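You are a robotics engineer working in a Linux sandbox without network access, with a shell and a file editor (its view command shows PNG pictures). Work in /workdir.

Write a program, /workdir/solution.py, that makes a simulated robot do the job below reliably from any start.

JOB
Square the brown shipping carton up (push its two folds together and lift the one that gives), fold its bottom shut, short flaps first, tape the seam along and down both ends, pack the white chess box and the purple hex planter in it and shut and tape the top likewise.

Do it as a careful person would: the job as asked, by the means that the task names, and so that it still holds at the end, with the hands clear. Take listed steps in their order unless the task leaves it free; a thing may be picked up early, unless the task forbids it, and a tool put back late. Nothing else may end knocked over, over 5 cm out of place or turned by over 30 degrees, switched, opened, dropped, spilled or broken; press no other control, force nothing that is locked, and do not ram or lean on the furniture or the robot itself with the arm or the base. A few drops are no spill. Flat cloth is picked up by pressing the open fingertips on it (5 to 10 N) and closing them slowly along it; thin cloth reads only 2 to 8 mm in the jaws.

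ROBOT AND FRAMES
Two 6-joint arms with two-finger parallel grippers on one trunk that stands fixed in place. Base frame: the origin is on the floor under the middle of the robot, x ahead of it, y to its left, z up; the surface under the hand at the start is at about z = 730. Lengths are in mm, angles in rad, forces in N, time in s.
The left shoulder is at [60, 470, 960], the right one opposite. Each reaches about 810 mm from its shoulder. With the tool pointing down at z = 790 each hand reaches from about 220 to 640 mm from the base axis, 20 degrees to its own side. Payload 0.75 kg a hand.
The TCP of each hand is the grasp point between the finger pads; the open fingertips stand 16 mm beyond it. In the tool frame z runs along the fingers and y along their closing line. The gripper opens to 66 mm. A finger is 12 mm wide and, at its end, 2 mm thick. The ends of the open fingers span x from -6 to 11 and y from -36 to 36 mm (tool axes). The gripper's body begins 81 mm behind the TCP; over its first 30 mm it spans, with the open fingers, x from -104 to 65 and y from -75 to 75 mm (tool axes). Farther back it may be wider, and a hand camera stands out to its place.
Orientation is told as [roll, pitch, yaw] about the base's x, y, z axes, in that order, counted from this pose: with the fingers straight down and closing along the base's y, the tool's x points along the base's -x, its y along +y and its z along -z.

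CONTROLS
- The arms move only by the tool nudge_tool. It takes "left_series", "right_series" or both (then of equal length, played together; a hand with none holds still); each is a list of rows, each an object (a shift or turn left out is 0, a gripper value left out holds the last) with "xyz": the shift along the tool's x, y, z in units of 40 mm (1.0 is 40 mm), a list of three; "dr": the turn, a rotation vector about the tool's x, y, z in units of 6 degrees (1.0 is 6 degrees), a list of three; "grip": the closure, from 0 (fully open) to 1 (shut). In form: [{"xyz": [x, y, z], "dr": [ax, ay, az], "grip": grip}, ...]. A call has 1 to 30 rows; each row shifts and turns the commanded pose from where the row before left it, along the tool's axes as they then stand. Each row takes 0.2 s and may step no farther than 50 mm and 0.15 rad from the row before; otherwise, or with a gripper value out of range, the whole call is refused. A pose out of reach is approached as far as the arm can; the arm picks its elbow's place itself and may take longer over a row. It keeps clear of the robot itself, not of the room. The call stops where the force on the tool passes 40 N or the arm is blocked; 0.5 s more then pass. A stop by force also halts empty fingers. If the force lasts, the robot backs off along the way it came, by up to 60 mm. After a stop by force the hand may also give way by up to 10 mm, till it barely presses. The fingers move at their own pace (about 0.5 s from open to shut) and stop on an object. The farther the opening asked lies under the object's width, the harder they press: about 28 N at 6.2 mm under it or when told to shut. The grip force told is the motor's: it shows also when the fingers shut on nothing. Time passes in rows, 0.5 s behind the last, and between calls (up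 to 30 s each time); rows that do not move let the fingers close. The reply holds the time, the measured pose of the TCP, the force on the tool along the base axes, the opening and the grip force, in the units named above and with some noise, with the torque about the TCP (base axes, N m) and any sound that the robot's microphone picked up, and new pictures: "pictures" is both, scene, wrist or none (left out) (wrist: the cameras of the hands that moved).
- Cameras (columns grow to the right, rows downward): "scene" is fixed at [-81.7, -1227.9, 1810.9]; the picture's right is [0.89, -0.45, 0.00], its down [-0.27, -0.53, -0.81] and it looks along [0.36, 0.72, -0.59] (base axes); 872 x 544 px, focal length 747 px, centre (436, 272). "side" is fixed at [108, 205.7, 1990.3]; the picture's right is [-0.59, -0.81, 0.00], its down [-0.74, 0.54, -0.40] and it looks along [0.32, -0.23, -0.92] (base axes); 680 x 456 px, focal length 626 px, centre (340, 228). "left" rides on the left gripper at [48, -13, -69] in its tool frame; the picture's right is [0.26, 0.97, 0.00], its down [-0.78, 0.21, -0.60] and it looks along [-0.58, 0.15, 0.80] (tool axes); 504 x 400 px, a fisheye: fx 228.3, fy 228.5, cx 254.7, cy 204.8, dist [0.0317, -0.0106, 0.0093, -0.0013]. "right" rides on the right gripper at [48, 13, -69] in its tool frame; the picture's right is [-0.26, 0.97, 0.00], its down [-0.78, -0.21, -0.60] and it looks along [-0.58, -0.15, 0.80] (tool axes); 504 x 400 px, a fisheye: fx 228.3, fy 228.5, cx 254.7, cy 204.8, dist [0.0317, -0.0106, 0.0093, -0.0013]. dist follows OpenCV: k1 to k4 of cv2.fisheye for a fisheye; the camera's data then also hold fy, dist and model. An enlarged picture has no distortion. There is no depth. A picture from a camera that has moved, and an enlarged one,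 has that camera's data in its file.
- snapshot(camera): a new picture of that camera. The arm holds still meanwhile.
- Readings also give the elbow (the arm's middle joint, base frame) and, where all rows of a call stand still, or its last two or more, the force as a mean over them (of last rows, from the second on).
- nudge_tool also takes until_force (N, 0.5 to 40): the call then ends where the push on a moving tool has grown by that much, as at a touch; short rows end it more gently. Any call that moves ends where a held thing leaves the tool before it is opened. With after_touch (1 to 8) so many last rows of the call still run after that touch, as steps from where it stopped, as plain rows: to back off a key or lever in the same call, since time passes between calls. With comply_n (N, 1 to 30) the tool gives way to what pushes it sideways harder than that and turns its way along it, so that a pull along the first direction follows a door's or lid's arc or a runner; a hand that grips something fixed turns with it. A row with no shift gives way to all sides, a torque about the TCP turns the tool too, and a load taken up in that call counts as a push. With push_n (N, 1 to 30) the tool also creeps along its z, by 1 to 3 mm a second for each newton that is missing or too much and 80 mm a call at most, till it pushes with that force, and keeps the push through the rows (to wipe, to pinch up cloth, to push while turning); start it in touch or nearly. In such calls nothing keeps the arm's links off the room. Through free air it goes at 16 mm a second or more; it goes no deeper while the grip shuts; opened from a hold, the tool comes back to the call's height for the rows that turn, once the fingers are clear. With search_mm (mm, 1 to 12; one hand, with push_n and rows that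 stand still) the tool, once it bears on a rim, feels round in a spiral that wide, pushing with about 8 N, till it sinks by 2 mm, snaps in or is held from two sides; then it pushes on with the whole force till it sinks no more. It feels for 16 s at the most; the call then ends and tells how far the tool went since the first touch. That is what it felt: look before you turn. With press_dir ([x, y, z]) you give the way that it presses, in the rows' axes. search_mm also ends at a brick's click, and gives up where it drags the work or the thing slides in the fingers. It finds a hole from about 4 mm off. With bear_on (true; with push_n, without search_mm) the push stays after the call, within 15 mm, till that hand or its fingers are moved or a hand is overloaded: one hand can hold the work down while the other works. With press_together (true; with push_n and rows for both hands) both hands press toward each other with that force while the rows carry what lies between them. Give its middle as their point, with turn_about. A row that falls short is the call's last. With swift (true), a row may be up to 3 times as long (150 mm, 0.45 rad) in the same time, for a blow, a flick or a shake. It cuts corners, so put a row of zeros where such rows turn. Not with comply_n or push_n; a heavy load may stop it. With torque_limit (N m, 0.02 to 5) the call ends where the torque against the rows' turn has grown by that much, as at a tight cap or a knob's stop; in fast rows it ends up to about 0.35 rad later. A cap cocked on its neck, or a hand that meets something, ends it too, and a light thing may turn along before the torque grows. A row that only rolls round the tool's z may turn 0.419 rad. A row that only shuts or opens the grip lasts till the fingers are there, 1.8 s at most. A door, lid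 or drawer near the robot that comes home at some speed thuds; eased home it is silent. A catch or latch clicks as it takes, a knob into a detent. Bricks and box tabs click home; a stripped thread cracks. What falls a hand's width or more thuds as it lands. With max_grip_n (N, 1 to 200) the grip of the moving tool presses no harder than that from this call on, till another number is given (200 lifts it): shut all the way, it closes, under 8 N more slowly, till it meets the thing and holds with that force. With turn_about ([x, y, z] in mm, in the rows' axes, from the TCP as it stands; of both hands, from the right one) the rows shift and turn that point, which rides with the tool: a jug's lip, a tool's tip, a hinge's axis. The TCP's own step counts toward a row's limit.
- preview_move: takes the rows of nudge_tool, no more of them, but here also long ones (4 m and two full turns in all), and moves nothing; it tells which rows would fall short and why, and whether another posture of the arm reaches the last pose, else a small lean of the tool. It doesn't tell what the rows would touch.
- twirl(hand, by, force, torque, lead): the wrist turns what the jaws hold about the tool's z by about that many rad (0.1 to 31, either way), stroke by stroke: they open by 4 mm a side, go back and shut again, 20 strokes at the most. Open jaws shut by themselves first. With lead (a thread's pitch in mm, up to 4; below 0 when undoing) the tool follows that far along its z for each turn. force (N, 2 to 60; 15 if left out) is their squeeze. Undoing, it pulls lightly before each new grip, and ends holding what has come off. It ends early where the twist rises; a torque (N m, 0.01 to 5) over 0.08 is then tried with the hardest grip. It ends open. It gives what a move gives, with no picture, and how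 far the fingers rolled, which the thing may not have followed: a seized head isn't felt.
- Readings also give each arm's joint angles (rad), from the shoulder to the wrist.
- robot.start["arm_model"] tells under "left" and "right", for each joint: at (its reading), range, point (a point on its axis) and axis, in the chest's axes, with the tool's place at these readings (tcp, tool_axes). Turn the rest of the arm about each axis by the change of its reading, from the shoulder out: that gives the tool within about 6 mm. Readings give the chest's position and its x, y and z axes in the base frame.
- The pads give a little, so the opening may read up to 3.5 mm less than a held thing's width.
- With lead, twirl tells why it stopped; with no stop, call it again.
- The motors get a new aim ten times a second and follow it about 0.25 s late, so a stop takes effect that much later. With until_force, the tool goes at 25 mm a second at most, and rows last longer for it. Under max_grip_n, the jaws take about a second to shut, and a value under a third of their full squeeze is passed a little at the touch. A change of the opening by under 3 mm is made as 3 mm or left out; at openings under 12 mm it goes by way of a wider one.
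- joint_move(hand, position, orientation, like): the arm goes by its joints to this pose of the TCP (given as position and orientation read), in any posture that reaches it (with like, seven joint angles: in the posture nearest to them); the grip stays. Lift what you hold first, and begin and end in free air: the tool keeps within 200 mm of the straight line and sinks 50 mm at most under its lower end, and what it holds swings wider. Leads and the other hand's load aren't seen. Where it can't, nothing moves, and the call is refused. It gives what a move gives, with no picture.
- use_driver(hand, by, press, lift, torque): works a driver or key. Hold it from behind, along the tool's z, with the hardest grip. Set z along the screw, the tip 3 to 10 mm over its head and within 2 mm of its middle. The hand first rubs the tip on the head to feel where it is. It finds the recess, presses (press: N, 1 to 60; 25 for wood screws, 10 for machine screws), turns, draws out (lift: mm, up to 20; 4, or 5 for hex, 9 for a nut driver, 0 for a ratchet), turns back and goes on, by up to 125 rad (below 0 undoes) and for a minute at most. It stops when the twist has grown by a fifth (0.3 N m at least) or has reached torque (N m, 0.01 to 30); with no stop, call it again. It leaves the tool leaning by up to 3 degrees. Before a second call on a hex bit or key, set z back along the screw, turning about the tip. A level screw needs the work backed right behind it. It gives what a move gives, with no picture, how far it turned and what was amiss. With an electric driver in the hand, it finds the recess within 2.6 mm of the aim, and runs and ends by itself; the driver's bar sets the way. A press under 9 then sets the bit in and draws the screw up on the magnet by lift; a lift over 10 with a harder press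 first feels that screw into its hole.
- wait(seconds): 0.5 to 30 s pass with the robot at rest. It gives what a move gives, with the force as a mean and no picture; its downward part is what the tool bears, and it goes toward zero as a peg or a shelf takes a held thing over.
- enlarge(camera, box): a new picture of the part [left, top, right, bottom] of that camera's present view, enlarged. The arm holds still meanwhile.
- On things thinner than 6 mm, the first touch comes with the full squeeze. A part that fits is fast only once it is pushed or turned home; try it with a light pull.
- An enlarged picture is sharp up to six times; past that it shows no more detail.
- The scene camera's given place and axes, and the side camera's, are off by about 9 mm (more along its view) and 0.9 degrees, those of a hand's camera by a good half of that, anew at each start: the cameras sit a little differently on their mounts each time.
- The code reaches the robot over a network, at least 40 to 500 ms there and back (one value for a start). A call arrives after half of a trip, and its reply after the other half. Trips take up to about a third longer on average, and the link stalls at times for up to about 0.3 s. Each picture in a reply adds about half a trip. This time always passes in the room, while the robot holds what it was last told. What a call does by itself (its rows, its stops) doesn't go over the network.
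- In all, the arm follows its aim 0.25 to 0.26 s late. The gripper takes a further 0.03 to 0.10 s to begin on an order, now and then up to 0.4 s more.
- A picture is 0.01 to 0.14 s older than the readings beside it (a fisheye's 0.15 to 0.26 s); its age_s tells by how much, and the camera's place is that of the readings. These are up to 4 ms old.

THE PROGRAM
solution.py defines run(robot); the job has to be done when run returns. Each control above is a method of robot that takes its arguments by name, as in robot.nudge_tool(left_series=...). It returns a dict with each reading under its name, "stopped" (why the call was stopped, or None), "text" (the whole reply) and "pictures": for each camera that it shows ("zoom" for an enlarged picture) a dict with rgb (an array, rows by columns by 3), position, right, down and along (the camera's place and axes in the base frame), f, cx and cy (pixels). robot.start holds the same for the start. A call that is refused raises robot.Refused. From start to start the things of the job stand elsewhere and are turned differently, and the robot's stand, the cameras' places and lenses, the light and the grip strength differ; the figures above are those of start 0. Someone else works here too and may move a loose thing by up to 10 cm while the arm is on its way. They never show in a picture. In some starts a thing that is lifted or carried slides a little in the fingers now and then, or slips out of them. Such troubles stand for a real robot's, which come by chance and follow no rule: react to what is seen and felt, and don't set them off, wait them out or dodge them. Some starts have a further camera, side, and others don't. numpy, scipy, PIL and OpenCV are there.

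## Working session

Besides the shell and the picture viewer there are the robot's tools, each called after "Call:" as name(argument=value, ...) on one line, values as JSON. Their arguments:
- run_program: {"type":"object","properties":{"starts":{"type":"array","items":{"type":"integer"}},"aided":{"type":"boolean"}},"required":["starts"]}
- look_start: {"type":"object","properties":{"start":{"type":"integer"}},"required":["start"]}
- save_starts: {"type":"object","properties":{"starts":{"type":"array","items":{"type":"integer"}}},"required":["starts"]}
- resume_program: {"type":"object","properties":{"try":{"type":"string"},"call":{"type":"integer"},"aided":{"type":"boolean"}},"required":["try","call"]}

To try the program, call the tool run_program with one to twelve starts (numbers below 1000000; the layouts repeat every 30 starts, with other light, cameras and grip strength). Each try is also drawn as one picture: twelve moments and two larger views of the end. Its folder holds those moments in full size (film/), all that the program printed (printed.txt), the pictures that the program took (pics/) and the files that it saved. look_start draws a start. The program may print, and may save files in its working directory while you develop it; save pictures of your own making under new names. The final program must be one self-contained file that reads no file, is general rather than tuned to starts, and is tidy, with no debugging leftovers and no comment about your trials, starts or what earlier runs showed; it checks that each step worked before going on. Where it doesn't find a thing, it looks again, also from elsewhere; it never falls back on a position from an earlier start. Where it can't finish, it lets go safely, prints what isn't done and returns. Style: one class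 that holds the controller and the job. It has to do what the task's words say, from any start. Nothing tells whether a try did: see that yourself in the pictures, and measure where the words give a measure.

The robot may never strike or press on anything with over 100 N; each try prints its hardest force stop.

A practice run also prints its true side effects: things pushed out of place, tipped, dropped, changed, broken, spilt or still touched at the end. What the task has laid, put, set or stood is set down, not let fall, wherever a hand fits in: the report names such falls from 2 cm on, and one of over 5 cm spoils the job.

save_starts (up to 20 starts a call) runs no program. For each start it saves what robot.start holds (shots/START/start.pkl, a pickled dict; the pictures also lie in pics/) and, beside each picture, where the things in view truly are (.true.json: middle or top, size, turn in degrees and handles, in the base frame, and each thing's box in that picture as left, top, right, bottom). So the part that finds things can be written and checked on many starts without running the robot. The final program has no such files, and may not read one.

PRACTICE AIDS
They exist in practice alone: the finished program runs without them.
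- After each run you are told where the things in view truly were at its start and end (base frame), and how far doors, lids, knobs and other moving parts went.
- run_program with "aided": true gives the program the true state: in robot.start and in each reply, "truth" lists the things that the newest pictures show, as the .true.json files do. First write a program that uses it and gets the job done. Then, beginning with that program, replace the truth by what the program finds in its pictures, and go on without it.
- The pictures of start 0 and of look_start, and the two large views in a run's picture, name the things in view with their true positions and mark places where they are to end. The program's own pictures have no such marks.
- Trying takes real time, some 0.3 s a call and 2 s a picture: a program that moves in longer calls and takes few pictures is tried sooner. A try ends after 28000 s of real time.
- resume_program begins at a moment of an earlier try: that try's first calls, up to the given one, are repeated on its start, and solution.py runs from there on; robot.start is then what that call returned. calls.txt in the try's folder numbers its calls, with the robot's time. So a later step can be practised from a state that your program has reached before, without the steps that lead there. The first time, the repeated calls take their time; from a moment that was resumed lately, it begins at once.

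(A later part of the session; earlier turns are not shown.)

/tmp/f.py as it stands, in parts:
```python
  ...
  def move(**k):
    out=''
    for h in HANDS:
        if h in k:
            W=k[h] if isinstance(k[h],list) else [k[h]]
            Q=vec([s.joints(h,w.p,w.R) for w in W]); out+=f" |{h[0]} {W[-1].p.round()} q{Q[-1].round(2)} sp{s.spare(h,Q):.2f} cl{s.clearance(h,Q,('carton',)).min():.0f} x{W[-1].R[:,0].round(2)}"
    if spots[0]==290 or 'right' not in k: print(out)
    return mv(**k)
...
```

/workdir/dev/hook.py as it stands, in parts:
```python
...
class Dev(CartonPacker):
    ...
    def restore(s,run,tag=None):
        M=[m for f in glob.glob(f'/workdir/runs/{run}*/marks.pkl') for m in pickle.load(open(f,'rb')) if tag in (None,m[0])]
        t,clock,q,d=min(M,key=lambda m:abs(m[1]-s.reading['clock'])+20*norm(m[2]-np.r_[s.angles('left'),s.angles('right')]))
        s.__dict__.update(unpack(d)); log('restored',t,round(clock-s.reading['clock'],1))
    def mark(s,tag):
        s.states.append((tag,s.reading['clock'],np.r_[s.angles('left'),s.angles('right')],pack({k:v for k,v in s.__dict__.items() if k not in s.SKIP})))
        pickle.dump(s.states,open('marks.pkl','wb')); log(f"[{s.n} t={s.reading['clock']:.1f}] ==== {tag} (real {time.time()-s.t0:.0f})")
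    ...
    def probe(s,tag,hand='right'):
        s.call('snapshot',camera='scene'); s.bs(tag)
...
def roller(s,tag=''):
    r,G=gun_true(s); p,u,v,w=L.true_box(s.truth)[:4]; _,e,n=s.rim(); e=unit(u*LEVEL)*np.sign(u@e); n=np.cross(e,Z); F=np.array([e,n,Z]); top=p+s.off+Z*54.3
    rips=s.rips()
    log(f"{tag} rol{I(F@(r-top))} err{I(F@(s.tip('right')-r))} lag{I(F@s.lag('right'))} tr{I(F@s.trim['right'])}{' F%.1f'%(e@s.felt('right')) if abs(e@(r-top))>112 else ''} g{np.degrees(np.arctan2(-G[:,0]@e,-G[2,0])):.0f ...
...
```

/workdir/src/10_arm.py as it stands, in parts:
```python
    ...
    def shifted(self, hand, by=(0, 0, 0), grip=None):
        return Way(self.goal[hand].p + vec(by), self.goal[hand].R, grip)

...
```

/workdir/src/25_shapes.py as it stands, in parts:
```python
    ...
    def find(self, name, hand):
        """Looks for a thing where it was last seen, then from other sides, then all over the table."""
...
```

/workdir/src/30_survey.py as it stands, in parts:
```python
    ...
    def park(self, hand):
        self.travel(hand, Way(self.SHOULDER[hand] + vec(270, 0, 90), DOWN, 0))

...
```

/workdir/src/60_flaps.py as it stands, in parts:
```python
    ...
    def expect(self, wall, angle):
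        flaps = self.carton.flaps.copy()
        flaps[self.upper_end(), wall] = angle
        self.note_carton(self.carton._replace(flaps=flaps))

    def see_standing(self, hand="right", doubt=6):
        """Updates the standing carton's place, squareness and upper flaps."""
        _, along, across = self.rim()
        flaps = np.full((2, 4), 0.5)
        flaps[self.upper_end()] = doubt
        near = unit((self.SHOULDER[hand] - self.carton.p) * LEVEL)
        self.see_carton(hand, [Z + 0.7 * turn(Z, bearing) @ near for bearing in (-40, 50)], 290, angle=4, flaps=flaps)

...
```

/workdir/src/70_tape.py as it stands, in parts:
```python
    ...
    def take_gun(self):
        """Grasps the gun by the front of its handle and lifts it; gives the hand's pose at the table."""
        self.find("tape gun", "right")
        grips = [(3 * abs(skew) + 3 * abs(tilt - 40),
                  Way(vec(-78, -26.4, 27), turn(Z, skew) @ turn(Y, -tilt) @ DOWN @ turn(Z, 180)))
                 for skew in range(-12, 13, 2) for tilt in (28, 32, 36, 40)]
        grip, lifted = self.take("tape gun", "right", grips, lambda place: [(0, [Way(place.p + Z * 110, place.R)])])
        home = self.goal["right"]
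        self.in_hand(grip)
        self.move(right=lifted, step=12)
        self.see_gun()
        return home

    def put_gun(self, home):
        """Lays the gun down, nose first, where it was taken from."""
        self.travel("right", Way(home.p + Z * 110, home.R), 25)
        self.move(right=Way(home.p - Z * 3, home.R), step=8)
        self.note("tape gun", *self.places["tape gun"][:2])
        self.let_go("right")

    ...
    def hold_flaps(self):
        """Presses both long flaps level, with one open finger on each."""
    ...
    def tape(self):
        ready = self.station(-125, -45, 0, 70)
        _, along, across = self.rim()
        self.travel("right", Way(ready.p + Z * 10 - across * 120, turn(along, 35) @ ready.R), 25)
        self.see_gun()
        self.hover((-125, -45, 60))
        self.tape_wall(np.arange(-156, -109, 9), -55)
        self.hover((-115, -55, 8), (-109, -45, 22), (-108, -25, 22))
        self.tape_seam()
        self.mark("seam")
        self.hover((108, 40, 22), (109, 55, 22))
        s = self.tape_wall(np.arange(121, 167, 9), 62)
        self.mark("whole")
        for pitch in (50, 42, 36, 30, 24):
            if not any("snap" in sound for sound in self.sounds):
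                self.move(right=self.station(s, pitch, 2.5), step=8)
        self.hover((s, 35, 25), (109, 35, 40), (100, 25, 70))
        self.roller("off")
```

Call:
resume_program(try="082_start2", call=169, aided=true)

```text
start 2: the program ran to its end; ended at 306 s after 1 calls; force stops 0; side effects: none; picture: runs/083_start2/film.png
truly, at the start (base frame, mm): brown shipping carton middle [385.0, -88.0, 732.0], turned -100.0 degrees; white chess box middle [536.0, 98.0, 749.0], turned -46.0 degrees; brown shipping carton inside top [341.0, -80.0, 803.0], turned -100.0 degrees; purple hex planter middle [477.0, 228.0, 751.0], turned -63.0 degrees; brown shipping carton back wall middle [361.0, -225.0, 741.0], turned to 178.0 degrees (shut 90.0, open 0.0); brown shipping carton back bottom flap middle [276.0, -211.0, 741.0], turned to 0.0 degrees (shut 90.0, open 0.0); brown shipping carton back top flap middle [447.0, -240.0, 741.0], turned to 0.0 degrees (shut 90.0, open 0.0); brown shipping carton right bottom flap middle [274.0, -246.0, 734.0], turned to -0.0 degrees (shut 90.0, open 0.0); brown shipping carton left wall middle [391.0, -53.0, 738.0], turned to 2.0 degrees (shut 90.0, open 0.0); brown shipping carton front bottom flap middle [300.0, -73.0, 732.0], turned to 0.0 degrees (shut 90.0, open 0.0); brown shipping carton front top flap middle [470.0, -102.0, 732.0], turned to 0.0 degrees (shut 90.0, open 0.0); brown shipping carton left bottom flap middle [310.0, -39.0, 738.0], turned to 0.0 degrees (shut 90.0, open 0.0); brown shipping carton left top flap middle [472.0, -67.0, 738.0], turned to 0.0 degrees (shut 90.0, open 0.0); carton leaflet middle [779.0, -173.0, 863.0], turned -94.0 degrees
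truly, at the end (base frame, mm): brown shipping carton middle [302.0, -182.0, 851.0], turned -42.0 degrees; white chess box middle [508.0, 184.0, 749.0], turned -91.0 degrees; brown shipping carton inside top [349.0, -128.0, 896.0], turned -42.0 degrees; purple hex planter middle [293.0, 188.0, 751.0], turned -65.0 degrees; brown shipping carton back bottom flap middle [402.0, -79.0, 938.0], turned to -0.5 degrees (shut 90.0, open 0.0); brown shipping carton left bottom flap middle [298.0, -84.0, 896.0], turned to 93.3 degrees (shut 90.0, open 0.0); brown shipping carton front bottom flap middle [301.0, -182.0, 938.0], turned to -0.3 degrees (shut 90.0, open 0.0); brown shipping carton left wall middle [272.0, -59.0, 851.0], turned to 87.3 degrees (shut 90.0, open 0.0); brown shipping carton back wall middle [402.0, -79.0, 851.0], turned to 92.7 degrees (shut 90.0, open 0.0); brown shipping carton right bottom flap middle [431.0, -201.0, 934.0], turned to 0.1 degrees (shut 90.0, open 0.0); brown shipping carton back top flap middle [402.0, -79.0, 765.0], turned to 1.1 degrees (shut 90.0, open 0.0); brown shipping carton left top flap middle [272.0, -59.0, 769.0], turned to 0.1 degrees (shut 90.0, open 0.0); brown shipping carton right wall middle [432.0, -201.0, 851.0], turned to 87.3 degrees (shut 90.0, open 0.0); brown shipping carton front top flap middle [302.0, -182.0, 765.0], turned to -0.0 degrees (shut 90.0, open 0.0); brown shipping carton right top flap middle [431.0, -201.0, 769.0], turned to 0.1 degrees (shut 90.0, open 0.0)
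truly, parts that move: brown shipping carton back wall turns from 90 (shut) to 0 (open) degrees: 178 at the start, 45 to 178 on the way, 92.7 at the end; brown shipping carton back bottom flap turns from 90 (shut) to 0 (open) degrees: 0 at the start, -2.5 to 0.3 on the way, -0.5 at the end; brown shipping carton back top flap turns from 90 (shut) to 0 (open) degrees: 0 at the start, 0 to 2.5 on the way, 1.1 at the end; brown shipping carton right bottom flap turns from 90 (shut) to 0 (open) degrees: -0 at the start, -0 to 0.2 on the way, 0.1 at the end; brown shipping carton left wall turns from 90 (shut) to 0 (open) degrees: 2 at the start, 2 to 135 on the way, 87.3 at the end; brown shipping carton front bottom flap turns from 90 (shut) to 0 (open) degrees: 0 at the start, -0.3 to 0.7 on the way, -0.3 at the end; brown shipping carton front top flap turns from 90 (shut) to 0 (open) degrees: 0 at the start, -0.6 to 3.2 on the way, -0 at the end; brown shipping carton left bottom flap turns from 90 (shut) to 0 (open) degrees: 0 at the start, 0 to 172 on the way, 93.3 at the end
```

```bash
cd /workdir; tools/lgs 082 | grep ====; grep -n " 698\.\| 644\." runs/082_start2/calls.txt | head -5
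```

```text
[345 574.6] ==== seam (real 178)
[364 599.0] ==== whole (real 212)
[385 644.1] ==== taped (real 256)
[412 698.1] ==== flipped (real 303)
385:385 644.1 s wait
386:386 644.4 s snapshot
412:412 698.1 s nudge_tool
413:413 698.4 s snapshot
```

Call:
resume_program(try="082_start2", call=412, aided=true)

```text
start 2: the program ran to its end; ended at 987 s after 168 calls; force stops 1, the hardest at 40 N; side effects: none; picture: runs/084_start2/film.png
truly, at the start (base frame, mm): brown shipping carton middle [385.0, -88.0, 732.0], turned -100.0 degrees; white chess box middle [536.0, 98.0, 749.0], turned -46.0 degrees; brown shipping carton inside top [341.0, -80.0, 803.0], turned -100.0 degrees; purple hex planter middle [477.0, 228.0, 751.0], turned -63.0 degrees; brown shipping carton back wall middle [361.0, -225.0, 741.0], turned to 178.0 degrees (shut 90.0, open 0.0); brown shipping carton back bottom flap middle [276.0, -211.0, 741.0], turned to 0.0 degrees (shut 90.0, open 0.0); brown shipping carton back top flap middle [447.0, -240.0, 741.0], turned to 0.0 degrees (shut 90.0, open 0.0); brown shipping carton right bottom flap middle [274.0, -246.0, 734.0], turned to -0.0 degrees (shut 90.0, open 0.0); brown shipping carton left wall middle [391.0, -53.0, 738.0], turned to 2.0 degrees (shut 90.0, open 0.0); brown shipping carton front bottom flap middle [300.0, -73.0, 732.0], turned to 0.0 degrees (shut 90.0, open 0.0); brown shipping carton front top flap middle [470.0, -102.0, 732.0], turned to 0.0 degrees (shut 90.0, open 0.0); brown shipping carton left bottom flap middle [310.0, -39.0, 738.0], turned to 0.0 degrees (shut 90.0, open 0.0); brown shipping carton left top flap middle [472.0, -67.0, 738.0], turned to 0.0 degrees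 (shut 90.0, open 0.0); carton leaflet middle [779.0, -173.0, 863.0], turned -94.0 degrees
truly, at the end (base frame, mm): brown shipping carton middle [311.0, -173.0, 782.0], turned 142.0 degrees; white chess box middle [353.0, -126.0, 753.0], turned -128.0 degrees; brown shipping carton inside top [355.0, -116.0, 738.0], turned 142.0 degrees; purple hex planter middle [330.0, -151.0, 793.0], turned -97.0 degrees; brown shipping carton front top flap middle [326.0, -153.0, 859.0], turned to 43.7 degrees (shut 90.0, open 0.0); brown shipping carton left top flap middle [410.0, -160.0, 831.0], turned to 87.5 degrees (shut 90.0, open 0.0); brown shipping carton back top flap middle [382.0, -79.0, 858.0], turned to 46.3 degrees (shut 90.0, open 0.0); brown shipping carton left wall middle [439.0, -182.0, 782.0], turned to 89.0 degrees (shut 90.0, open 0.0); brown shipping carton right top flap middle [299.0, -71.0, 828.0], turned to 92.4 degrees (shut 90.0, open 0.0); brown shipping carton back wall middle [398.0, -58.0, 782.0], turned to 91.0 degrees (shut 90.0, open 0.0); brown shipping carton left bottom flap middle [410.0, -160.0, 740.0], turned to 96.6 degrees (shut 90.0, open 0.0); brown shipping carton front bottom flap middle [333.0, -145.0, 732.0], turned to 90.6 degrees (shut 90.0, open 0.0); brown shipping carton right wall middle [271.0, -49.0, 782.0], turned to 89.0 degrees (shut 90.0, open 0.0); brown shipping carton back bottom flap middle [376.0, -87.0, 732.0], turned to 90.9 degrees (shut 90.0, open 0.0); brown shipping carton right bottom flap middle [298.0, -71.0, 742.0], turned to 100.5 degrees (shut 90.0, open 0.0); carton leaflet middle [779.0, -173.0, 863.0], turned -94.0 degrees
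truly, parts that move: brown shipping carton back wall turns from 90 (shut) to 0 (open) degrees: 178 at the start, 90.8 to 178 on the way, 91 at the end; brown shipping carton back bottom flap turns from 90 (shut) to 0 (open) degrees: 0 at the start, 0 to 91.6 on the way, 90.9 at the end; brown shipping carton back top flap turns from 90 (shut) to 0 (open) degrees: 0 at the start, 0 to 90.3 on the way, 46.3 at the end; brown shipping carton right bottom flap turns from 90 (shut) to 0 (open) degrees: -0 at the start, -0 to 113.1 on the way, 100.5 at the end; brown shipping carton left wall turns from 90 (shut) to 0 (open) degrees: 2 at the start, 2 to 89.2 on the way, 89 at the end; brown shipping carton front bottom flap turns from 90 (shut) to 0 (open) degrees: 0 at the start, 0 to 91 on the way, 90.6 at the end; brown shipping carton front top flap turns from 90 (shut) to 0 (open) degrees: 0 at the start, -0.6 to 86.7 on the way, 43.7 at the end; brown shipping carton left bottom flap turns from 90 (shut) to 0 (open) degrees: 0 at the start, 0 to 105.4 on the way, 96.6 at the end
```

```bash
cd /workdir; tools/l
```

```text
# 084_start2
restored flipped 1.2
  carton 0.79/305 at(377,4,790) az-130 w91 (89,90,83,85)(-2,6,8,-1) err(-4,1,8) 1.0 true w89 B[100 106 91 91]
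[432 736.8] lifted chess(228,-29,66) yaw41 tilt0 tcp(198,-10,88) lag(-3,3,5) w51 c(2,4) w89 B[100 106 91 91] T[1 0 -0 0]
  carton 0.32/45 at(382,3,791) az-130 w91 (89,90,83,85)(-2,6,8,-1) err(1,1,8) 0.4 true w89 B[100 106 91 91] T[1 0 -0 0]
held 0.6190476190476191 13 [ 2.49 -0.16 -0.27 -0.25 -0.39 -0.14]
plan -95.03918453358186 31.239335069915295 -0.07558434104533501 38 74
[440 749.1] above chess(3,-3,222) yaw90 tilt17 tcp(2,24,254) lag(0,2,8) w51 c(-1,0) w89 B[100 106 91 91] T[1 0 -0 0]
[443 753.5] in chess(4,5,116) yaw90 tilt18 tcp(3,31,148) lag(-1,0,0) w51 c(-1,0) w89 B[100 106 91 91] T[1 0 -0 0]
[445 756.2] low chess(6,7,52) yaw90 tilt18 tcp(4,34,85) lag(-2,-3,1) w51 c(-1,1) w89 B[100 106 91 91] T[1 0 -0 0]
[447 758.0] down chess(5,6,41) yaw90 tilt18 tcp(4,32,73) lag(-2,-2,1) w51 c(-2,1) w89 B[100 105 91 91] T[1 0 -0 0]
[449 759.7] open chess(6,10,24) yaw90 tilt1 tcp(4,33,74) lag(-3,-3,0) w66 c(-2,1) w89 B[100 105 91 91] T[1 0 -0 0]
  carton 0.54/71 at(383,-3,791) az-129 w91 (89,90,83,85)(-2,6,8,-1) err(1,-4,8) 2.3 true w89 B[100 105 91 91] T[1 0 -0 0]
packed True 0.5517241379310345 32 [-2.57  1.95  1.57  0.2 ] [387.31   2.42 735.57]
[455 770.5] left chess(6,10,24) yaw90 tilt1 tcp(20,-15,243) lag(1,2,-7) w66 c(3,-3) w89 B[100 105 91 91] T[1 0 -0 0]
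[455 770.5] ==== chess (real 53)
[470 795.9] lifted plant(86,-198,72) yaw67 tilt0 tcp(90,-207,91) lag(-2,6,1) w50 c(3,-3) w89 B[100 105 91 91] T[1 0 -0 0]
  carton 0.49/44 at(383,1,791) az-130 w91 (89,90,83,85)(-2,6,8,-1) err(1,-1,8) 1.0 true w89 B[100 105 91 91] T[1 0 -0 0]
held 0.9393939393939394 31 [ 5.11  0.46 -0.79 -0.18 -0.39  1.27]
plan -18.476617038803067 36.70855036487794 -0.19811282527994084 38.70855036487794 82.29429520868142
[478 808.4] above plant(1,35,236) yaw-62 tilt1 tcp(1,25,255) lag(-1,2,7) w50 c(0,-1) w89 B[100 105 91 91] T[1 0 -0 0]
[483 814.9] in plant(2,44,129) yaw-62 tilt1 tcp(1,33,148) lag(0,0,0) w50 c(0,-1) w89 B[100 105 91 91] T[1 0 -0 0]
[485 817.3] low plant(1,46,81) yaw-61 tilt1 tcp(0,35,101) lag(0,-5,-7) w50 c(1,1) w89 B[100 105 91 91] T[1 0 -1 0]
[487 819.1] down plant(0,46,69) yaw-61 tilt2 tcp(-1,35,88) lag(1,-6,-6) w50 c(1,2) w89 B[99 105 91 91] T[1 0 -1 0]
[489 820.8] open plant(0,45,63) yaw-59 tilt1 tcp(-1,35,88) lag(0,-6,-6) w65 c(1,2) w89 B[99 105 91 91] T[1 0 -1 0]
  carton 0.52/75 at(385,-5,790) az-130 w91 (89,90,83,85)(-2,6,8,-1) err(0,-5,8) 2.2 true w89 B[99 105 91 91] T[1 0 -1 0]
packed True 0.9333333333333333 28 [-1.37  1.1   0.94  1.16] [417.37 -28.86 772.94]
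[495 830.4] left plant(0,45,63) yaw-59 tilt1 tcp(18,-5,239) lag(2,-2,-12) w65 c(4,-3) w89 B[99 105 91 91] T[1 0 -1 0]
  carton 0.85/287 at(381,0,790) az-133 w87 (89,90,83,85)(9,0,4,2) err(-5,0,8) -0.7 true w89 B[99 105 91 91] T[1 0 -1 0]
[503 845.6] ==== packed (real 101)
[511 863.1] pinched w89 B[99 105 91 91] T[1 -1 -1 0] c(381,-13,782) |l p(325,473,1051) lag(5,-3,-1) w65 |r p(305,-82,855) lag(4,3,6) w2
[513 867.2] dragged w89 B[99 104 91 91] T[1 -1 -1 0] c(348,-134,785) |l p(325,473,1051) lag(5,-3,-1) w65 |r p(268,-56,859) lag(2,3,4) w2
  carton 0.89/258 at(348,-126,790) az140 w89 (89,90,84,85)(0,5,-2,6) err(-2,-1,7) 0.9 true w89 B[99 104 91 91] T[1 -1 -1 0]
[522 878.9] ==== placed (real 124)
[522 878.9]  plant(-2,-44,63) yaw-59 tilt1 tcp(409,436,322) lag(-6,1,-2) w65 c(-1,2) w89 B[99 104 91 91] T[1 -1 -1 0]
[522 878.9]  chess(-6,-9,24) yaw-89 tilt1 tcp(409,436,322) lag(-6,1,-2) w65 c(-1,2) w89 B[99 104 91 91] T[1 -1 -1 0]
[529 893.3] folded 1 w89 B[98 103 91 91] T[1 172 -1 0] c(353,-129,782) |l p(325,473,1052) lag(5,-3,-2) w65 |r p(271,-54,833) lag(2,-4,-2) w4
  carton 0.96/464 at(351,-122,786) az140 w89 (89,90,85,86)(2,92,-1,2) err(-2,-1,4) 0.4 true w89 B[98 103 91 91] T[1 93 -1 0] (4 fits)
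[547 926.1] folded 0 w89 B[98 102 91 91] T[165 92 -1 0] c(351,-120,782) |l p(325,473,1052) lag(5,-3,-2) w65 |r p(432,-178,831) lag(-3,-5,-4) w7
  carton 0.97/301 at(349,-113,785) az140 w89 (89,90,86,86)(85,92,-1,2) err(-2,0,2) 0.8 true w89 B[97 102 91 91] T[88 92 -1 0]
[555 937.4] ==== short (real 165)
[560 952.2] folded 2 w89 B[97 101 91 91] T[90 92 87 0] c(361,-106,782) |l p(325,473,1052) lag(5,-3,-2) w65 |r p(317,-147,864) lag(-5,4,-1) w65
  carton 0.99/269 at(361,-92,784) az142 w89 (89,90,87,86)(85,91,43,2) err(-2,0,2) 0.5 true w89 B[97 101 91 91] T[88 92 44 0]
[572 976.0] folded 3 w89 B[97 101 91 91] T[90 92 44 90] c(357,-111,782) |l p(325,473,1052) lag(5,-3,-2) w65 |r p(395,-51,863) lag(-3,-5,-1) w65
  carton 0.99/313 at(352,-107,785) az142 w89 (89,90,87,86)(84,91,43,46) err(-2,1,2) 0.7 true w89 B[97 100 91 91] T[88 92 44 46]
[579 986.6] ==== folded (real 199)
[579 986.6] end (real 199)
```

```bash
cd /workdir
python - <<'E'
p='src/60_flaps.py'; s=open(p).read()
s=s.replace("flaps = np.full((2, 4), 0.5)","flaps = np.full((2, 4), 0.01)")
open(p,'w').write(s)
p='src/70_tape.py'; s=open(p).read()
s=s.replace('''        self.roller("off")
''','''        for wall in range(4):
            self.expect(wall, 90)
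''')
open(p,'w').write(s)
E
cat > tests/t.py <<'E'
def test(c):
    c.restore('084_start2','folded'); c.carton.flaps[0]=90
    c.park('right'); c.see_standing('left'); c.hold_flaps(); c.probe('held'); c.see_standing(); home=c.take_gun(); c.mark('gun')
    c.tape(); c.put_gun(home); c.find('tape gun','right')
    c.move(left=c.shifted('left',Z*70)); c.see_standing('left',doubt=.01); c.mark('taped')
E
tools/build tests/t.py
```

```text
1709 solution.py
```

Call:
resume_program(try="084_start2", call=579, aided=true)

```text
start 2: the program ran to its end; ended at 1242 s after 174 calls; force stops 0; side effects: none; picture: runs/085_start2/film.png
truly, at the start (base frame, mm): brown shipping carton middle [385.0, -88.0, 732.0], turned -100.0 degrees; white chess box middle [536.0, 98.0, 749.0], turned -46.0 degrees; brown shipping carton inside top [341.0, -80.0, 803.0], turned -100.0 degrees; purple hex planter middle [477.0, 228.0, 751.0], turned -63.0 degrees; brown shipping carton back wall middle [361.0, -225.0, 741.0], turned to 178.0 degrees (shut 90.0, open 0.0); brown shipping carton back bottom flap middle [276.0, -211.0, 741.0], turned to 0.0 degrees (shut 90.0, open 0.0); brown shipping carton back top flap middle [447.0, -240.0, 741.0], turned to 0.0 degrees (shut 90.0, open 0.0); brown shipping carton right bottom flap middle [274.0, -246.0, 734.0], turned to -0.0 degrees (shut 90.0, open 0.0); brown shipping carton left wall middle [391.0, -53.0, 738.0], turned to 2.0 degrees (shut 90.0, open 0.0); brown shipping carton front bottom flap middle [300.0, -73.0, 732.0], turned to 0.0 degrees (shut 90.0, open 0.0); brown shipping carton front top flap middle [470.0, -102.0, 732.0], turned to 0.0 degrees (shut 90.0, open 0.0); brown shipping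 carton left bottom flap middle [310.0, -39.0, 738.0], turned to 0.0 degrees (shut 90.0, open 0.0); brown shipping carton left top flap middle [472.0, -67.0, 738.0], turned to 0.0 degrees (shut 90.0, open 0.0); carton leaflet middle [779.0, -173.0, 863.0], turned -94.0 degrees
truly, at the end (base frame, mm): brown shipping carton middle [310.0, -176.0, 782.0], turned 140.0 degrees; white chess box middle [355.0, -131.0, 753.0], turned -130.0 degrees; purple hex planter middle [330.0, -156.0, 793.0], turned -100.0 degrees; blue tape gun middle [627.0, -509.0, 759.0], turned -11.0 degrees; brown shipping carton right top flap middle [301.0, -74.0, 824.0], turned to 98.0 degrees (shut 90.0, open 0.0); brown shipping carton front top flap middle [333.0, -149.0, 833.0], turned to 90.5 degrees (shut 90.0, open 0.0); brown shipping carton back top flap middle [378.0, -92.0, 833.0], turned to 90.8 degrees (shut 90.0, open 0.0); brown shipping carton right wall middle [274.0, -51.0, 782.0], turned to 89.0 degrees (shut 90.0, open 0.0); brown shipping carton left top flap middle [410.0, -166.0, 826.0], turned to 94.9 degrees (shut 90.0, open 0.0); brown shipping carton back wall middle [401.0, -64.0, 782.0], turned to 91.0 degrees (shut 90.0, open 0.0); brown shipping carton right bottom flap middle [302.0, -74.0, 737.0], turned to 91.7 degrees (shut 90.0, open 0.0); brown shipping carton front bottom flap middle [333.0, -149.0, 732.0], turned to 90.2 degrees (shut 90.0, open 0.0); brown shipping carton back bottom flap middle [378.0, -92.0, 732.0], turned to 90.2 degrees (shut 90.0, open 0.0); brown shipping carton left wall middle [438.0, -189.0, 782.0], turned to 89.0 degrees (shut 90.0, open 0.0); brown shipping carton left bottom flap middle [410.0, -166.0, 736.0], turned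 to 90.4 degrees (shut 90.0, open 0.0); carton leaflet middle [779.0, -173.0, 863.0], turned -94.0 degrees
truly, parts that move: brown shipping carton back wall turns from 90 (shut) to 0 (open) degrees: 178 at the start, 91 to 178 on the way, 91 at the end; brown shipping carton back bottom flap turns from 90 (shut) to 0 (open) degrees: 0 at the start, 0 to 91.2 on the way, 90.2 at the end; brown shipping carton back top flap turns from 90 (shut) to 0 (open) degrees: 0 at the start, 0 to 91 on the way, 90.8 at the end; brown shipping carton right bottom flap turns from 90 (shut) to 0 (open) degrees: -0 at the start, -0 to 105.8 on the way, 91.7 at the end; brown shipping carton left wall turns from 90 (shut) to 0 (open) degrees: 2 at the start, 2 to 89 on the way, 89 at the end; brown shipping carton front bottom flap turns from 90 (shut) to 0 (open) degrees: 0 at the start, 0 to 90.7 on the way, 90.2 at the end; brown shipping carton front top flap turns from 90 (shut) to 0 (open) degrees: 0 at the start, -0.6 to 90.7 on the way, 90.5 at the end; brown shipping carton left bottom flap turns from 90 (shut) to 0 (open) degrees: 0 at the start, 0 to 99.9 on the way, 90.4 at the end
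```

```bash
cd /workdir; tools/l | grep -v '^  gun' | sed 's/ ax-*[0-9]*//; s/ B\[[^]]*\]//' | cut -c1-150
```

```text
# 085_start2
restored folded -1.1
  carton 0.95/336 at(355,-111,782) az141 w89 (90,90,90,90)(85,91,44,46) err(-1,1,0) 1.0 true w89 T[88 92 44 46]
[592 1011.9] held w89 T[94 96 86 91] c(356,-120,782) |l p(306,-70,852) lag(5,-6,0) w66 |r p(325,-472,1055) lag(5,1,-4) w66
  carton 0.98/218 at(354,-112,784) az141 w89 (90,90,90,90)(81,91,86,88) err(-1,0,1) 0.6 true w89 T[94 96 86 91]
[611 1043.4] ==== gun (real 55)
  carton 0.66/54 at(355,-114,781) az140 w89 (90,90,90,90)(81,91,86,88) err(0,-2,-1) 0.1 true w89 T[94 96 86 91]
touch rol(-123,0,-53) err(-1,4,-2) lag(7,-4,9) tr(-4,-2,-15) F1.2 g-56 c(-1,1) T[94 96 86 91] t53 R0
-156 rol(-122,3,-51) err(-2,0,-4) lag(5,-4,5) tr(-4,-5,-12) F3.7 g-56 c(-1,1) T[94 96 86 91] t53 R1
-147 rol(-123,1,-43) err(-2,0,-3) lag(4,-2,1) tr(-6,-6,-11) F3.9 g-53 c(-1,1) T[94 96 86 91] t53 R2
-138 rol(-122,0,-27) err(-2,1,-4) lag(7,-1,1) tr(-7,-6,-11) F3.9 g-52 c(-1,1) T[94 96 86 91] t53 R3
  carton 0.62/52 at(355,-114,781) az140 w89 (90,90,90,90)(81,91,86,88) err(-1,-2,-1) 0.1 true w89 T[94 96 86 91]
touch rol(-95,3,15) err(-4,1,-1) lag(2,-4,-4) tr(4,9,-7) g11 c(-1,1) T[94 97 87 91] t53 R0
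-98 rol(-93,3,12) err(-4,0,-2) lag(1,-4,1) tr(5,7,-7) g11 c(-1,1) T[96 100 91 91] t53 R1
-85 rol(-77,-1,11) err(-6,2,-2) lag(-1,-2,2) tr(4,5,-7) g10 c(-1,1) T[97 101 91 91] t53 R2
-72 rol(-65,-3,12) err(-5,2,-2) lag(-1,1,1) tr(4,6,-7) g11 c(-1,1) T[97 102 91 91] t53 R3
-59 rol(-55,-3,12) err(-4,0,-2) lag(1,3,0) tr(5,8,-7) g11 c(-1,1) T[98 102 91 91] t53 R3
-46 rol(-36,-3,11) err(-6,2,-1) lag(-3,0,0) tr(3,8,-7) g10 c(-1,1) T[98 102 91 91] t53 R4
-33 rol(-26,-2,11) err(-4,1,-1) lag(-2,0,0) tr(1,8,-7) g10 c(-1,1) T[98 102 91 91] t53 R5
-20 rol(-13,-3,11) err(-5,1,-1) lag(-1,1,0) tr(1,9,-7) g10 c(-1,1) T[98 102 91 91] t53 R6
-7 rol(-4,0,11) err(-5,1,-1) lag(3,-3,0) tr(2,7,-7) g11 c(-1,1) T[98 102 91 91] t53 R6
6 rol(12,6,12) err(-4,1,-2) lag(2,-6,0) tr(3,3,-7) g11 c(-3,-2) T[98 102 91 91] t53 R7
19 rol(27,4,12) err(-4,1,-1) lag(-1,-3,0) tr(3,1,-7) g11 c(-3,-2) T[98 102 91 91] t53 R8
32 rol(42,6,11) err(-4,-1,0) lag(-3,-3,0) tr(1,0,-7) g10 c(-3,-2) T[98 102 91 91] t53 R9
45 rol(49,0,11) err(-2,1,-1) lag(2,1,0) tr(2,0,-7) g11 c(-3,-2) T[97 102 91 91] t53 R9
58 rol(64,-1,11) err(-4,1,0) lag(1,1,-1) tr(2,1,-7) g11 c(-3,-2) T[97 102 91 91] t53 R10
71 rol(77,0,11) err(-4,1,0) lag(0,1,-1) tr(3,1,-7) g11 c(-3,-2) T[97 102 91 91] t53 R11
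77 rol(89,4,11) err(-6,-2,0) lag(-3,-1,-1) tr(1,1,-7) g10 c(-3,-2) T[97 102 91 91] t53 R12
83 rol(90,4,11) err(-6,-2,0) lag(3,-1,-1) tr(2,0,-7) g10 c(-3,-2) T[97 102 91 91] t53 R12
89 rol(96,0,11) err(-5,1,0) lag(0,0,-1) tr(2,0,-7) g11 c(-3,-2) T[97 101 91 91] t53 R12
[708 1168.7] ==== seam (real 227)
touch rol(124,5,-22) err(-2,-2,2) lag(-3,-2,9) tr(7,-5,-15) F-0.1 g64 c(-2,-3) T[96 100 91 91] t53 R0
121 rol(124,7,-22) err(-4,-1,4) lag(2,-4,3) tr(6,-7,-13) F-2.2 g62 c(-2,-3) T[96 100 91 91] t53 R0
121 rol(124,6,-20) err(-4,-1,3) lag(3,-2,2) tr(4,-9,-12) F-2.2 g60 c(-2,-3) T[96 100 91 91] t53 R1
130 rol(123,4,-24) err(-3,-1,4) lag(3,-2,-3) tr(3,-10,-14) F-2.2 g59 c(-2,-3) T[96 100 91 91] t53 R2
139 rol(122,3,-32) err(-2,-1,2) lag(2,0,-1) tr(2,-10,-14) F-2.4 g59 c(-2,-3) T[96 100 91 91] t53 R2
148 rol(122,3,-41) err(-3,0,2) lag(0,-1,1) tr(3,-10,-14) F-3.0 g58 c(-2,-3) T[96 100 91 91] t53 R3
[734 1199.7] ==== whole (real 276)
    heard: snap t=1203.6
  carton 0.91/254 at(355,-110,783) az141 w90 (90,90,90,90)(90,90,90,90) err(-1,1,1) 0.9 true w89 T[95 98 90 91]
[752 1241.5] ==== taped (real 326)
[752 1241.5] end (real 326)
```

View /workdir/runs/085_start2/film.png

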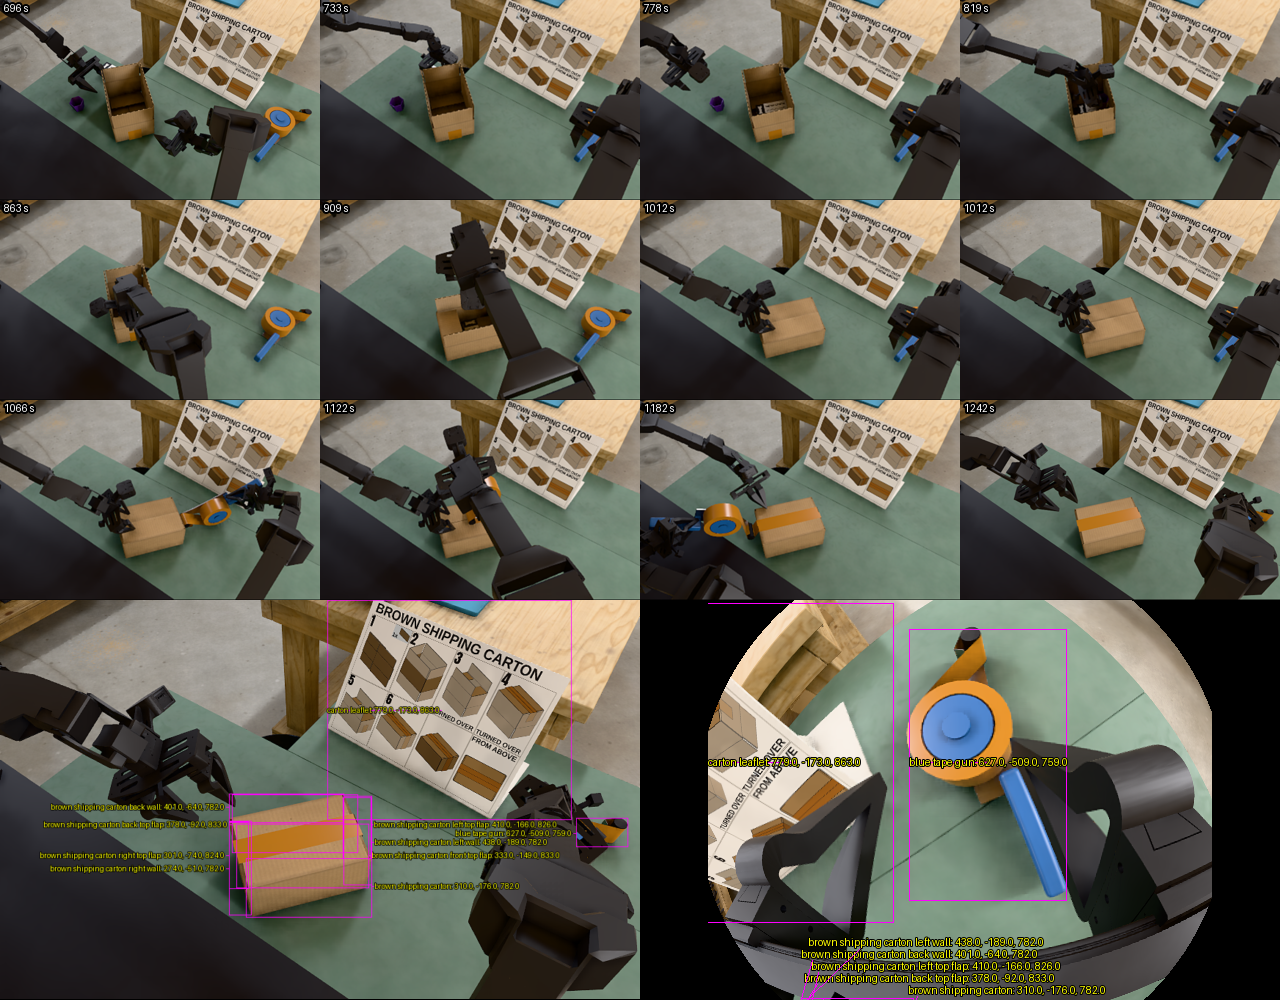

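```bash
cd /workdir; ls runs | tail -3; ls runs/085_start2; cat tools/build; cat tools/lgs
```

```text
083_start2
084_start2
085_start2
calls.txt
film
film.png
log.txt
marks.pkl
pics
printed.txt
shots.txt
solution.py
#!/bin/bash
# build [test.py]: the final program, or with the development hook and a test
cd /workdir
if [ -n "$1" ]; then cat $(ls src/*.py | grep -v 99_) dev/hook.py "$1" > solution.py; else cat src/*.py > solution.py; fi
python3 -c "import ast;ast.parse(open('solution.py').read())" && wc -l solution.py
#!/bin/bash
# logs of all starts of a run (default: the last)
cd /workdir; r=${1:-$(ls runs | tail -1 | cut -d_ -f1)}
for d in $(ls -d runs/${r}_* | sort -V); do tools/lg $(basename $d)/ 2>&1; done
```

```bash
cd /workdir
for r in 072 073; do tools/l "" $r | grep -E "^#|pushed|lifted|pressed|left off|over |released|pinched|raised" | cut -c1-170; done; grep -n "def true_box" -A22 dev/lib.py; grep -n "def angles" -A14 dev/lib.py
```

```text
# 072_start2
[104 197.6] pushed -2.2 z11.9 w2 c(416,-149,737) |l p(412,43,745) lag(-1,-6,-1) w0 |r p(422,-291,770) lag(-7,-11,-7) w66
[106 202.5] lifted 12.6 w33 c(416,-136,772) |l p(415,46,744) lag(-4,-8,0) w0 |r p(420,-267,840) lag(-6,-7,-7) w66
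[110 209.4] pressed w85 c(416,-86,804) |l p(414,45,743) lag(-3,-8,1) w0 |r p(418,-156,893) lag(-5,4,0) w66
[112 212.9] left off w37 c(413,-134,776) |l p(404,205,882) lag(3,4,-9) w0 |r p(419,-153,893) lag(-6,2,-1) w66
[114 217.0] over w30 c(414,-127,768) |l p(403,205,882) lag(4,3,-9) w0 |r p(416,-54,836) lag(-5,0,-7) w66
[135 258.9] pushed -8.0 z68.6 w32 c(413,-116,771) |l p(399,67,746) lag(5,2,-2) w0 |r p(423,-247,826) lag(-5,-7,-7) w66
[137 261.7] lifted 12.0 w44 c(413,-107,785) |l p(399,67,745) lag(5,1,-1) w0 |r p(422,-227,853) lag(-4,-6,-4) w66
[141 267.9] pressed w85 c(414,-63,804) |l p(400,69,743) lag(4,0,0) w0 |r p(422,-133,893) lag(-6,4,-1) w66
[143 271.4] left off w39 T[-0 ? 1 0] c(415,-60,777) |l p(397,236,881) lag(3,3,-8) w0 |r p(421,-132,893) lag(-6,3,-1) w66
[145 275.6] over w30 T[-0 ? 1 0] c(416,-51,769) |l p(395,237,881) lag(5,2,-8) w0 |r p(421,-31,837) lag(-8,0,-8) w66
[166 313.8] pushed -8.0 z66.5 w32 T[-0 ? 1 0] c(415,-41,770) |l p(402,142,743) lag(5,1,0) w0 |r p(418,-170,824) lag(1,-8,-3) w66
[168 316.7] lifted 8.7 w43 T[0 ? 1 0] c(416,-32,783) |l p(402,142,743) lag(5,1,0) w0 |r p(418,-154,851) lag(1,-2,-1) w66
[172 322.9] pressed w86 T[1 ? 1 0] c(416,14,803) |l p(403,144,742) lag(4,0,1) w0 |r p(418,-57,893) lag(-1,3,-1) w65
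[174 326.3] left off w85 T[1 ? 1 0] c(417,11,803) |l p(401,311,881) lag(3,3,-8) w0 |r p(419,-57,893) lag(-2,3,-1) w66
[176 330.6] over w135 T[2 0 1 0] c(425,65,783) |l p(400,311,880) lag(4,3,-7) w0 |r p(425,45,862) lag(-10,-3,-34) w66
# 072_start9
[103 178.3] pushed -2.2 z9.9 w2 c(417,-141,736) |l p(434,46,743) lag(-12,-11,0) w0 |r p(425,-290,768) lag(-4,-15,-5) w66
[105 182.7] lifted 12.0 w33 c(421,-126,771) |l p(439,50,744) lag(-17,-14,0) w0 |r p(427,-265,837) lag(-6,-7,-4) w66
[109 189.0] pressed w87 c(422,-74,804) |l p(439,49,744) lag(-17,-14,0) w0 |r p(428,-149,893) lag(-7,2,-1) w66
[111 192.1] left off w87 c(418,-73,804) |l p(421,205,872) lag(2,0,1) w0 |r p(427,-146,894) lag(-6,-1,-1) w66
[113 195.8] over w135 c(425,-19,783) |l p(419,206,872) lag(3,-1,1) w0 |r p(438,-46,861) lag(-18,-4,-33) w66
[130 221.4] pushed -8.0 z136.9 w86 c(410,-72,803) |l p(420,51,743) lag(0,-3,1) w0 |r p(412,-160,895) lag(6,-10,-3) w66
[132 224.1] lifted 27.3 w113 c(411,-94,798) |l p(421,52,743) lag(0,-3,1) w0 |r p(417,-127,893) lag(2,-1,-2) w66
[136 227.5] pressed w97 c(411,-113,803) |l p(420,51,743) lag(1,-3,1) w0 |r p(413,-139,894) lag(6,-6,-2) w66
[138 230.6] left off w97 c(411,-113,803) |l p(421,217,870) lag(0,2,3) w0 |r p(412,-140,894) lag(6,-5,-2) w66
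[140 234.9] over w135 c(431,-37,783) |l p(421,218,870) lag(1,1,3) w0 |r p(434,-30,865) lag(-16,-9,-49) w65
[155 260.3] pinched w89 B[-0 0 0 -2] T[0 0 5 0] c(411,-126,809) |l p(420,219,872) lag(1,0,1) w0 |r p(372,-124,888) lag(-3,-1,-2) w4
[157 267.0] raised w88 B[-0 0 0 -1] T[0 0 1 0] c(347,-127,869) |l p(421,219,873) lag(1,0,1) w0 |r p(399,-72,921) lag(-1,0,6) w2
# 072_start15
# 073_start2
[99 181.7] pushed -2.2 z10.2 w2 c(421,-153,736) |l p(430,39,743) lag(-2,-4,1) w0 |r p(423,-296,768) lag(-8,-9,-5) w66
[101 186.2] lifted -1.6 w2 c(425,-146,771) |l p(432,42,742) lag(-4,-7,2) w0 |r p(429,-285,837) lag(-13,7,-4) w66
[108 195.2] pushed -0.4 z10.9 w2 c(423,-148,736) |l p(435,44,743) lag(-7,-9,1) w0 |r p(418,-291,769) lag(-3,-3,-3) w66
[110 199.8] lifted 0.0 w2 c(427,-142,772) |l p(436,45,742) lag(-8,-10,1) w0 |r p(423,-280,839) lag(-6,6,-4) w66
[117 208.9] pushed 1.4 z12.9 w2 c(428,-142,737) |l p(443,50,743) lag(-15,-15,1) w0 |r p(417,-283,771) lag(-1,-6,-4) w66
[119 213.3] lifted -0.5 w2 c(432,-135,772) |l p(444,52,742) lag(-16,-17,1) w0 |r p(422,-272,839) lag(-5,5,-3) w66
[126 222.4] pushed 3.2 z9.7 w2 c(427,-139,736) |l p(446,52,743) lag(-18,-17,1) w0 |r p(422,-282,768) lag(-6,0,1) w66
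[128 226.8] lifted 14.0 w34 c(428,-127,773) |l p(446,53,743) lag(-18,-18,1) w0 |r p(422,-257,840) lag(-6,-8,-2) w66
[131 233.5] pressed w85 B[0 0 1 0] c(433,-78,804) |l p(447,53,743) lag(-19,-18,1) w0 |r p(431,-148,892) lag(-10,7,-2) w66
[133 237.0] left off w85 B[0 0 1 0] c(428,-78,804) |l p(432,206,872) lag(2,-1,2) w0 |r p(431,-148,892) lag(-10,7,-2) w66
[135 241.4] over w135 B[0 0 1 0] c(423,-29,783) |l p(431,206,872) lag(3,-1,1) w0 |r p(431,-43,854) lag(-6,4,-3) w66
[138 250.7] released w90 B[0 0 1 0] c(418,-76,804) |l p(431,207,872) lag(4,-2,1) w0 |r p(424,-125,937) lag(-3,-2,3) w66
[150 269.1] pinched w90 B[0 0 1 -2] T[0 0 3 0] c(416,-75,809) |l p(430,207,873) lag(5,-2,0) w0 |r p(368,-63,888) lag(1,-1,-2) w4
[152 276.2] raised w89 B[0 0 1 -1] T[0 0 1 0] c(346,-134,865) |l p(430,207,874) lag(4,-2,-1) w0 |r p(395,-73,923) lag(3,2,4) w2
# 073_start15
[94 175.4] pushed -2.2 z11.3 w2 c(433,-138,736) |l p(447,46,744) lag(-10,-10,0) w0 |r p(418,-287,769) lag(-3,-16,-6) w66
[96 180.1] lifted -0.4 w2 c(441,-128,771) |l p(454,53,744) lag(-17,-16,0) w0 |r p(426,-272,838) lag(-9,2,-5) w66
[101 187.1] pushed -0.4 z9.0 w2 c(438,-133,736) |l p(454,51,744) lag(-17,-14,-1) w0 |r p(418,-281,767) lag(-2,-5,-2) w66
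[103 191.5] lifted 11.5 w33 c(439,-121,772) |l p(454,52,744) lag(-17,-15,-1) w0 |r p(418,-259,837) lag(-1,-6,-2) w66
[106 198.3] pressed w86 c(444,-70,805) |l p(454,52,743) lag(-17,-15,1) w0 |r p(428,-146,892) lag(-3,5,-2) w66
[108 201.7] left off w86 c(441,-70,804) |l p(448,206,872) lag(0,1,1) w0 |r p(428,-146,893) lag(-4,5,-3) w66
[110 206.1] over w135 c(438,-23,783) |l p(446,206,872) lag(1,0,1) w0 |r p(434,-44,854) lag(-3,3,-4) w66
[113 215.4] released w90 c(433,-69,804) |l p(447,207,873) lag(1,-1,0) w0 |r p(426,-127,939) lag(0,0,1) w66
[124 232.6] pinched w90 B[0 -0 0 -2] T[0 -0 5 0] c(431,-68,810) |l p(446,207,874) lag(1,-1,-1) w0 |r p(382,-63,890) lag(-2,-1,-3) w4
[126 239.8] raised w88 B[0 -0 0 -1] T[0 -0 1 0] c(355,-125,870) |l p(446,207,874) lag(1,-1,-1) w0 |r p(398,-71,923) lag(1,-1,4) w2
46:def true_box(t):
47-    th=2.
48-    for k in ('left wall','right wall'):
49-        if k in t: th=t[k]['now']
50-    if 'back wall' in t: th=180-t['back wall']['now']
51-    a=th*D; d=A(np.cos(a),0,np.sin(a)); n=A(-np.sin(a),0,np.cos(a))
52-    W={'front':(A(105,0,0),-Z,50.5),'left':(70*d,n,46.6),'right':(210*X+70*d,-n,46.6),'back':(140*d+105*X,Z,50.5)}
53-    P=[];Q=[]
54-    for k,(cc,o,hh) in W.items():
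55-        nm='brown shipping carton' if k=='front' else k+' wall'
56-        if nm in t: P.append(cc+1.9*o); Q.append(t[nm]['centre'])
57-        for e,sg in (('bottom',-1),('top',1)):
58-            f=t.get(k+' '+e)
59-            if f:
60-                ph=f['now']*D; pv=cc+1.9*o+sg*hh*Y
61-                P.append(pv); Q.append(f['pivot']); P.append(pv+35.3*(sg*np.cos(ph)*Y-np.sin(ph)*o)); Q.append(f['centre'])
62-    if len(P)<3: return A(0,0,0),X,Y,Z,th
63-    P=A(P);Q=A(Q); R=Rot.align_vectors(Q-Q.mean(0),P-P.mean(0))[0].as_matrix()
64-    return Q.mean(0)+R@(105*X+70*d-P.mean(0)),R[:,0],R[:,1],R[:,2],th
65-def geo(c):
66-    cc,u,v,w=c.box(); th=c.theta(); C=cc+105*u-70*(np.cos(th*D)*u+np.sin(th*D)*w); C[2]=730
67-    v=unit(v*A(1,1,0)); return C,np.cross(v,Z),v,th
68-class Ctl:
105:    def angles(s):
106-        g=lambda k:f"{s.truth[k]['now']:.0f}" if k in s.fresh else '?'
107-        return f'w{s.theta():.0f}'+' B['+' '.join(g(k+' bottom') for k in ('left','right','front','back'))+'] T['+' '.join(g(k+' top') for k in ('left','right','front','back'))+']'
108-    def box(s):
109-        """true centre and axes (u: left->right, v: bottom->top, w: front->back)"""
110-        return true_box(s.fresh)[:4]
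111-    def theta(s): return true_box(s.fresh)[4]
112-    def bs(s,tag):
113-        c,u,v,w=s.box(); s.st(f"{tag} {s.angles()} c{I(c)} u{I(u*100)} v{I(v*100)}")
114-    def path(s,way,mm=30,rad=0.12,n=None,joint=False):
115-        """way: {hand:[(p,R[,grip]),...]} -> dense pose lists of equal length"""
116-        out={h:[] for h in way}; cur={h:s.cmd[h] for h in way}
117-        for i in range(max(len(w) for w in way.values())):
118-            tg={h:(w[i] if i<len(w) and w[i] is not None else cur[h]) for h,w in way.items()}
119-            tg={h:((cur[h][0] if t[0] is None else A(t[0])),(cur[h][1] if t[1] is None else t[1]))+tuple(t[2:]) for h,t in tg.items()}
```

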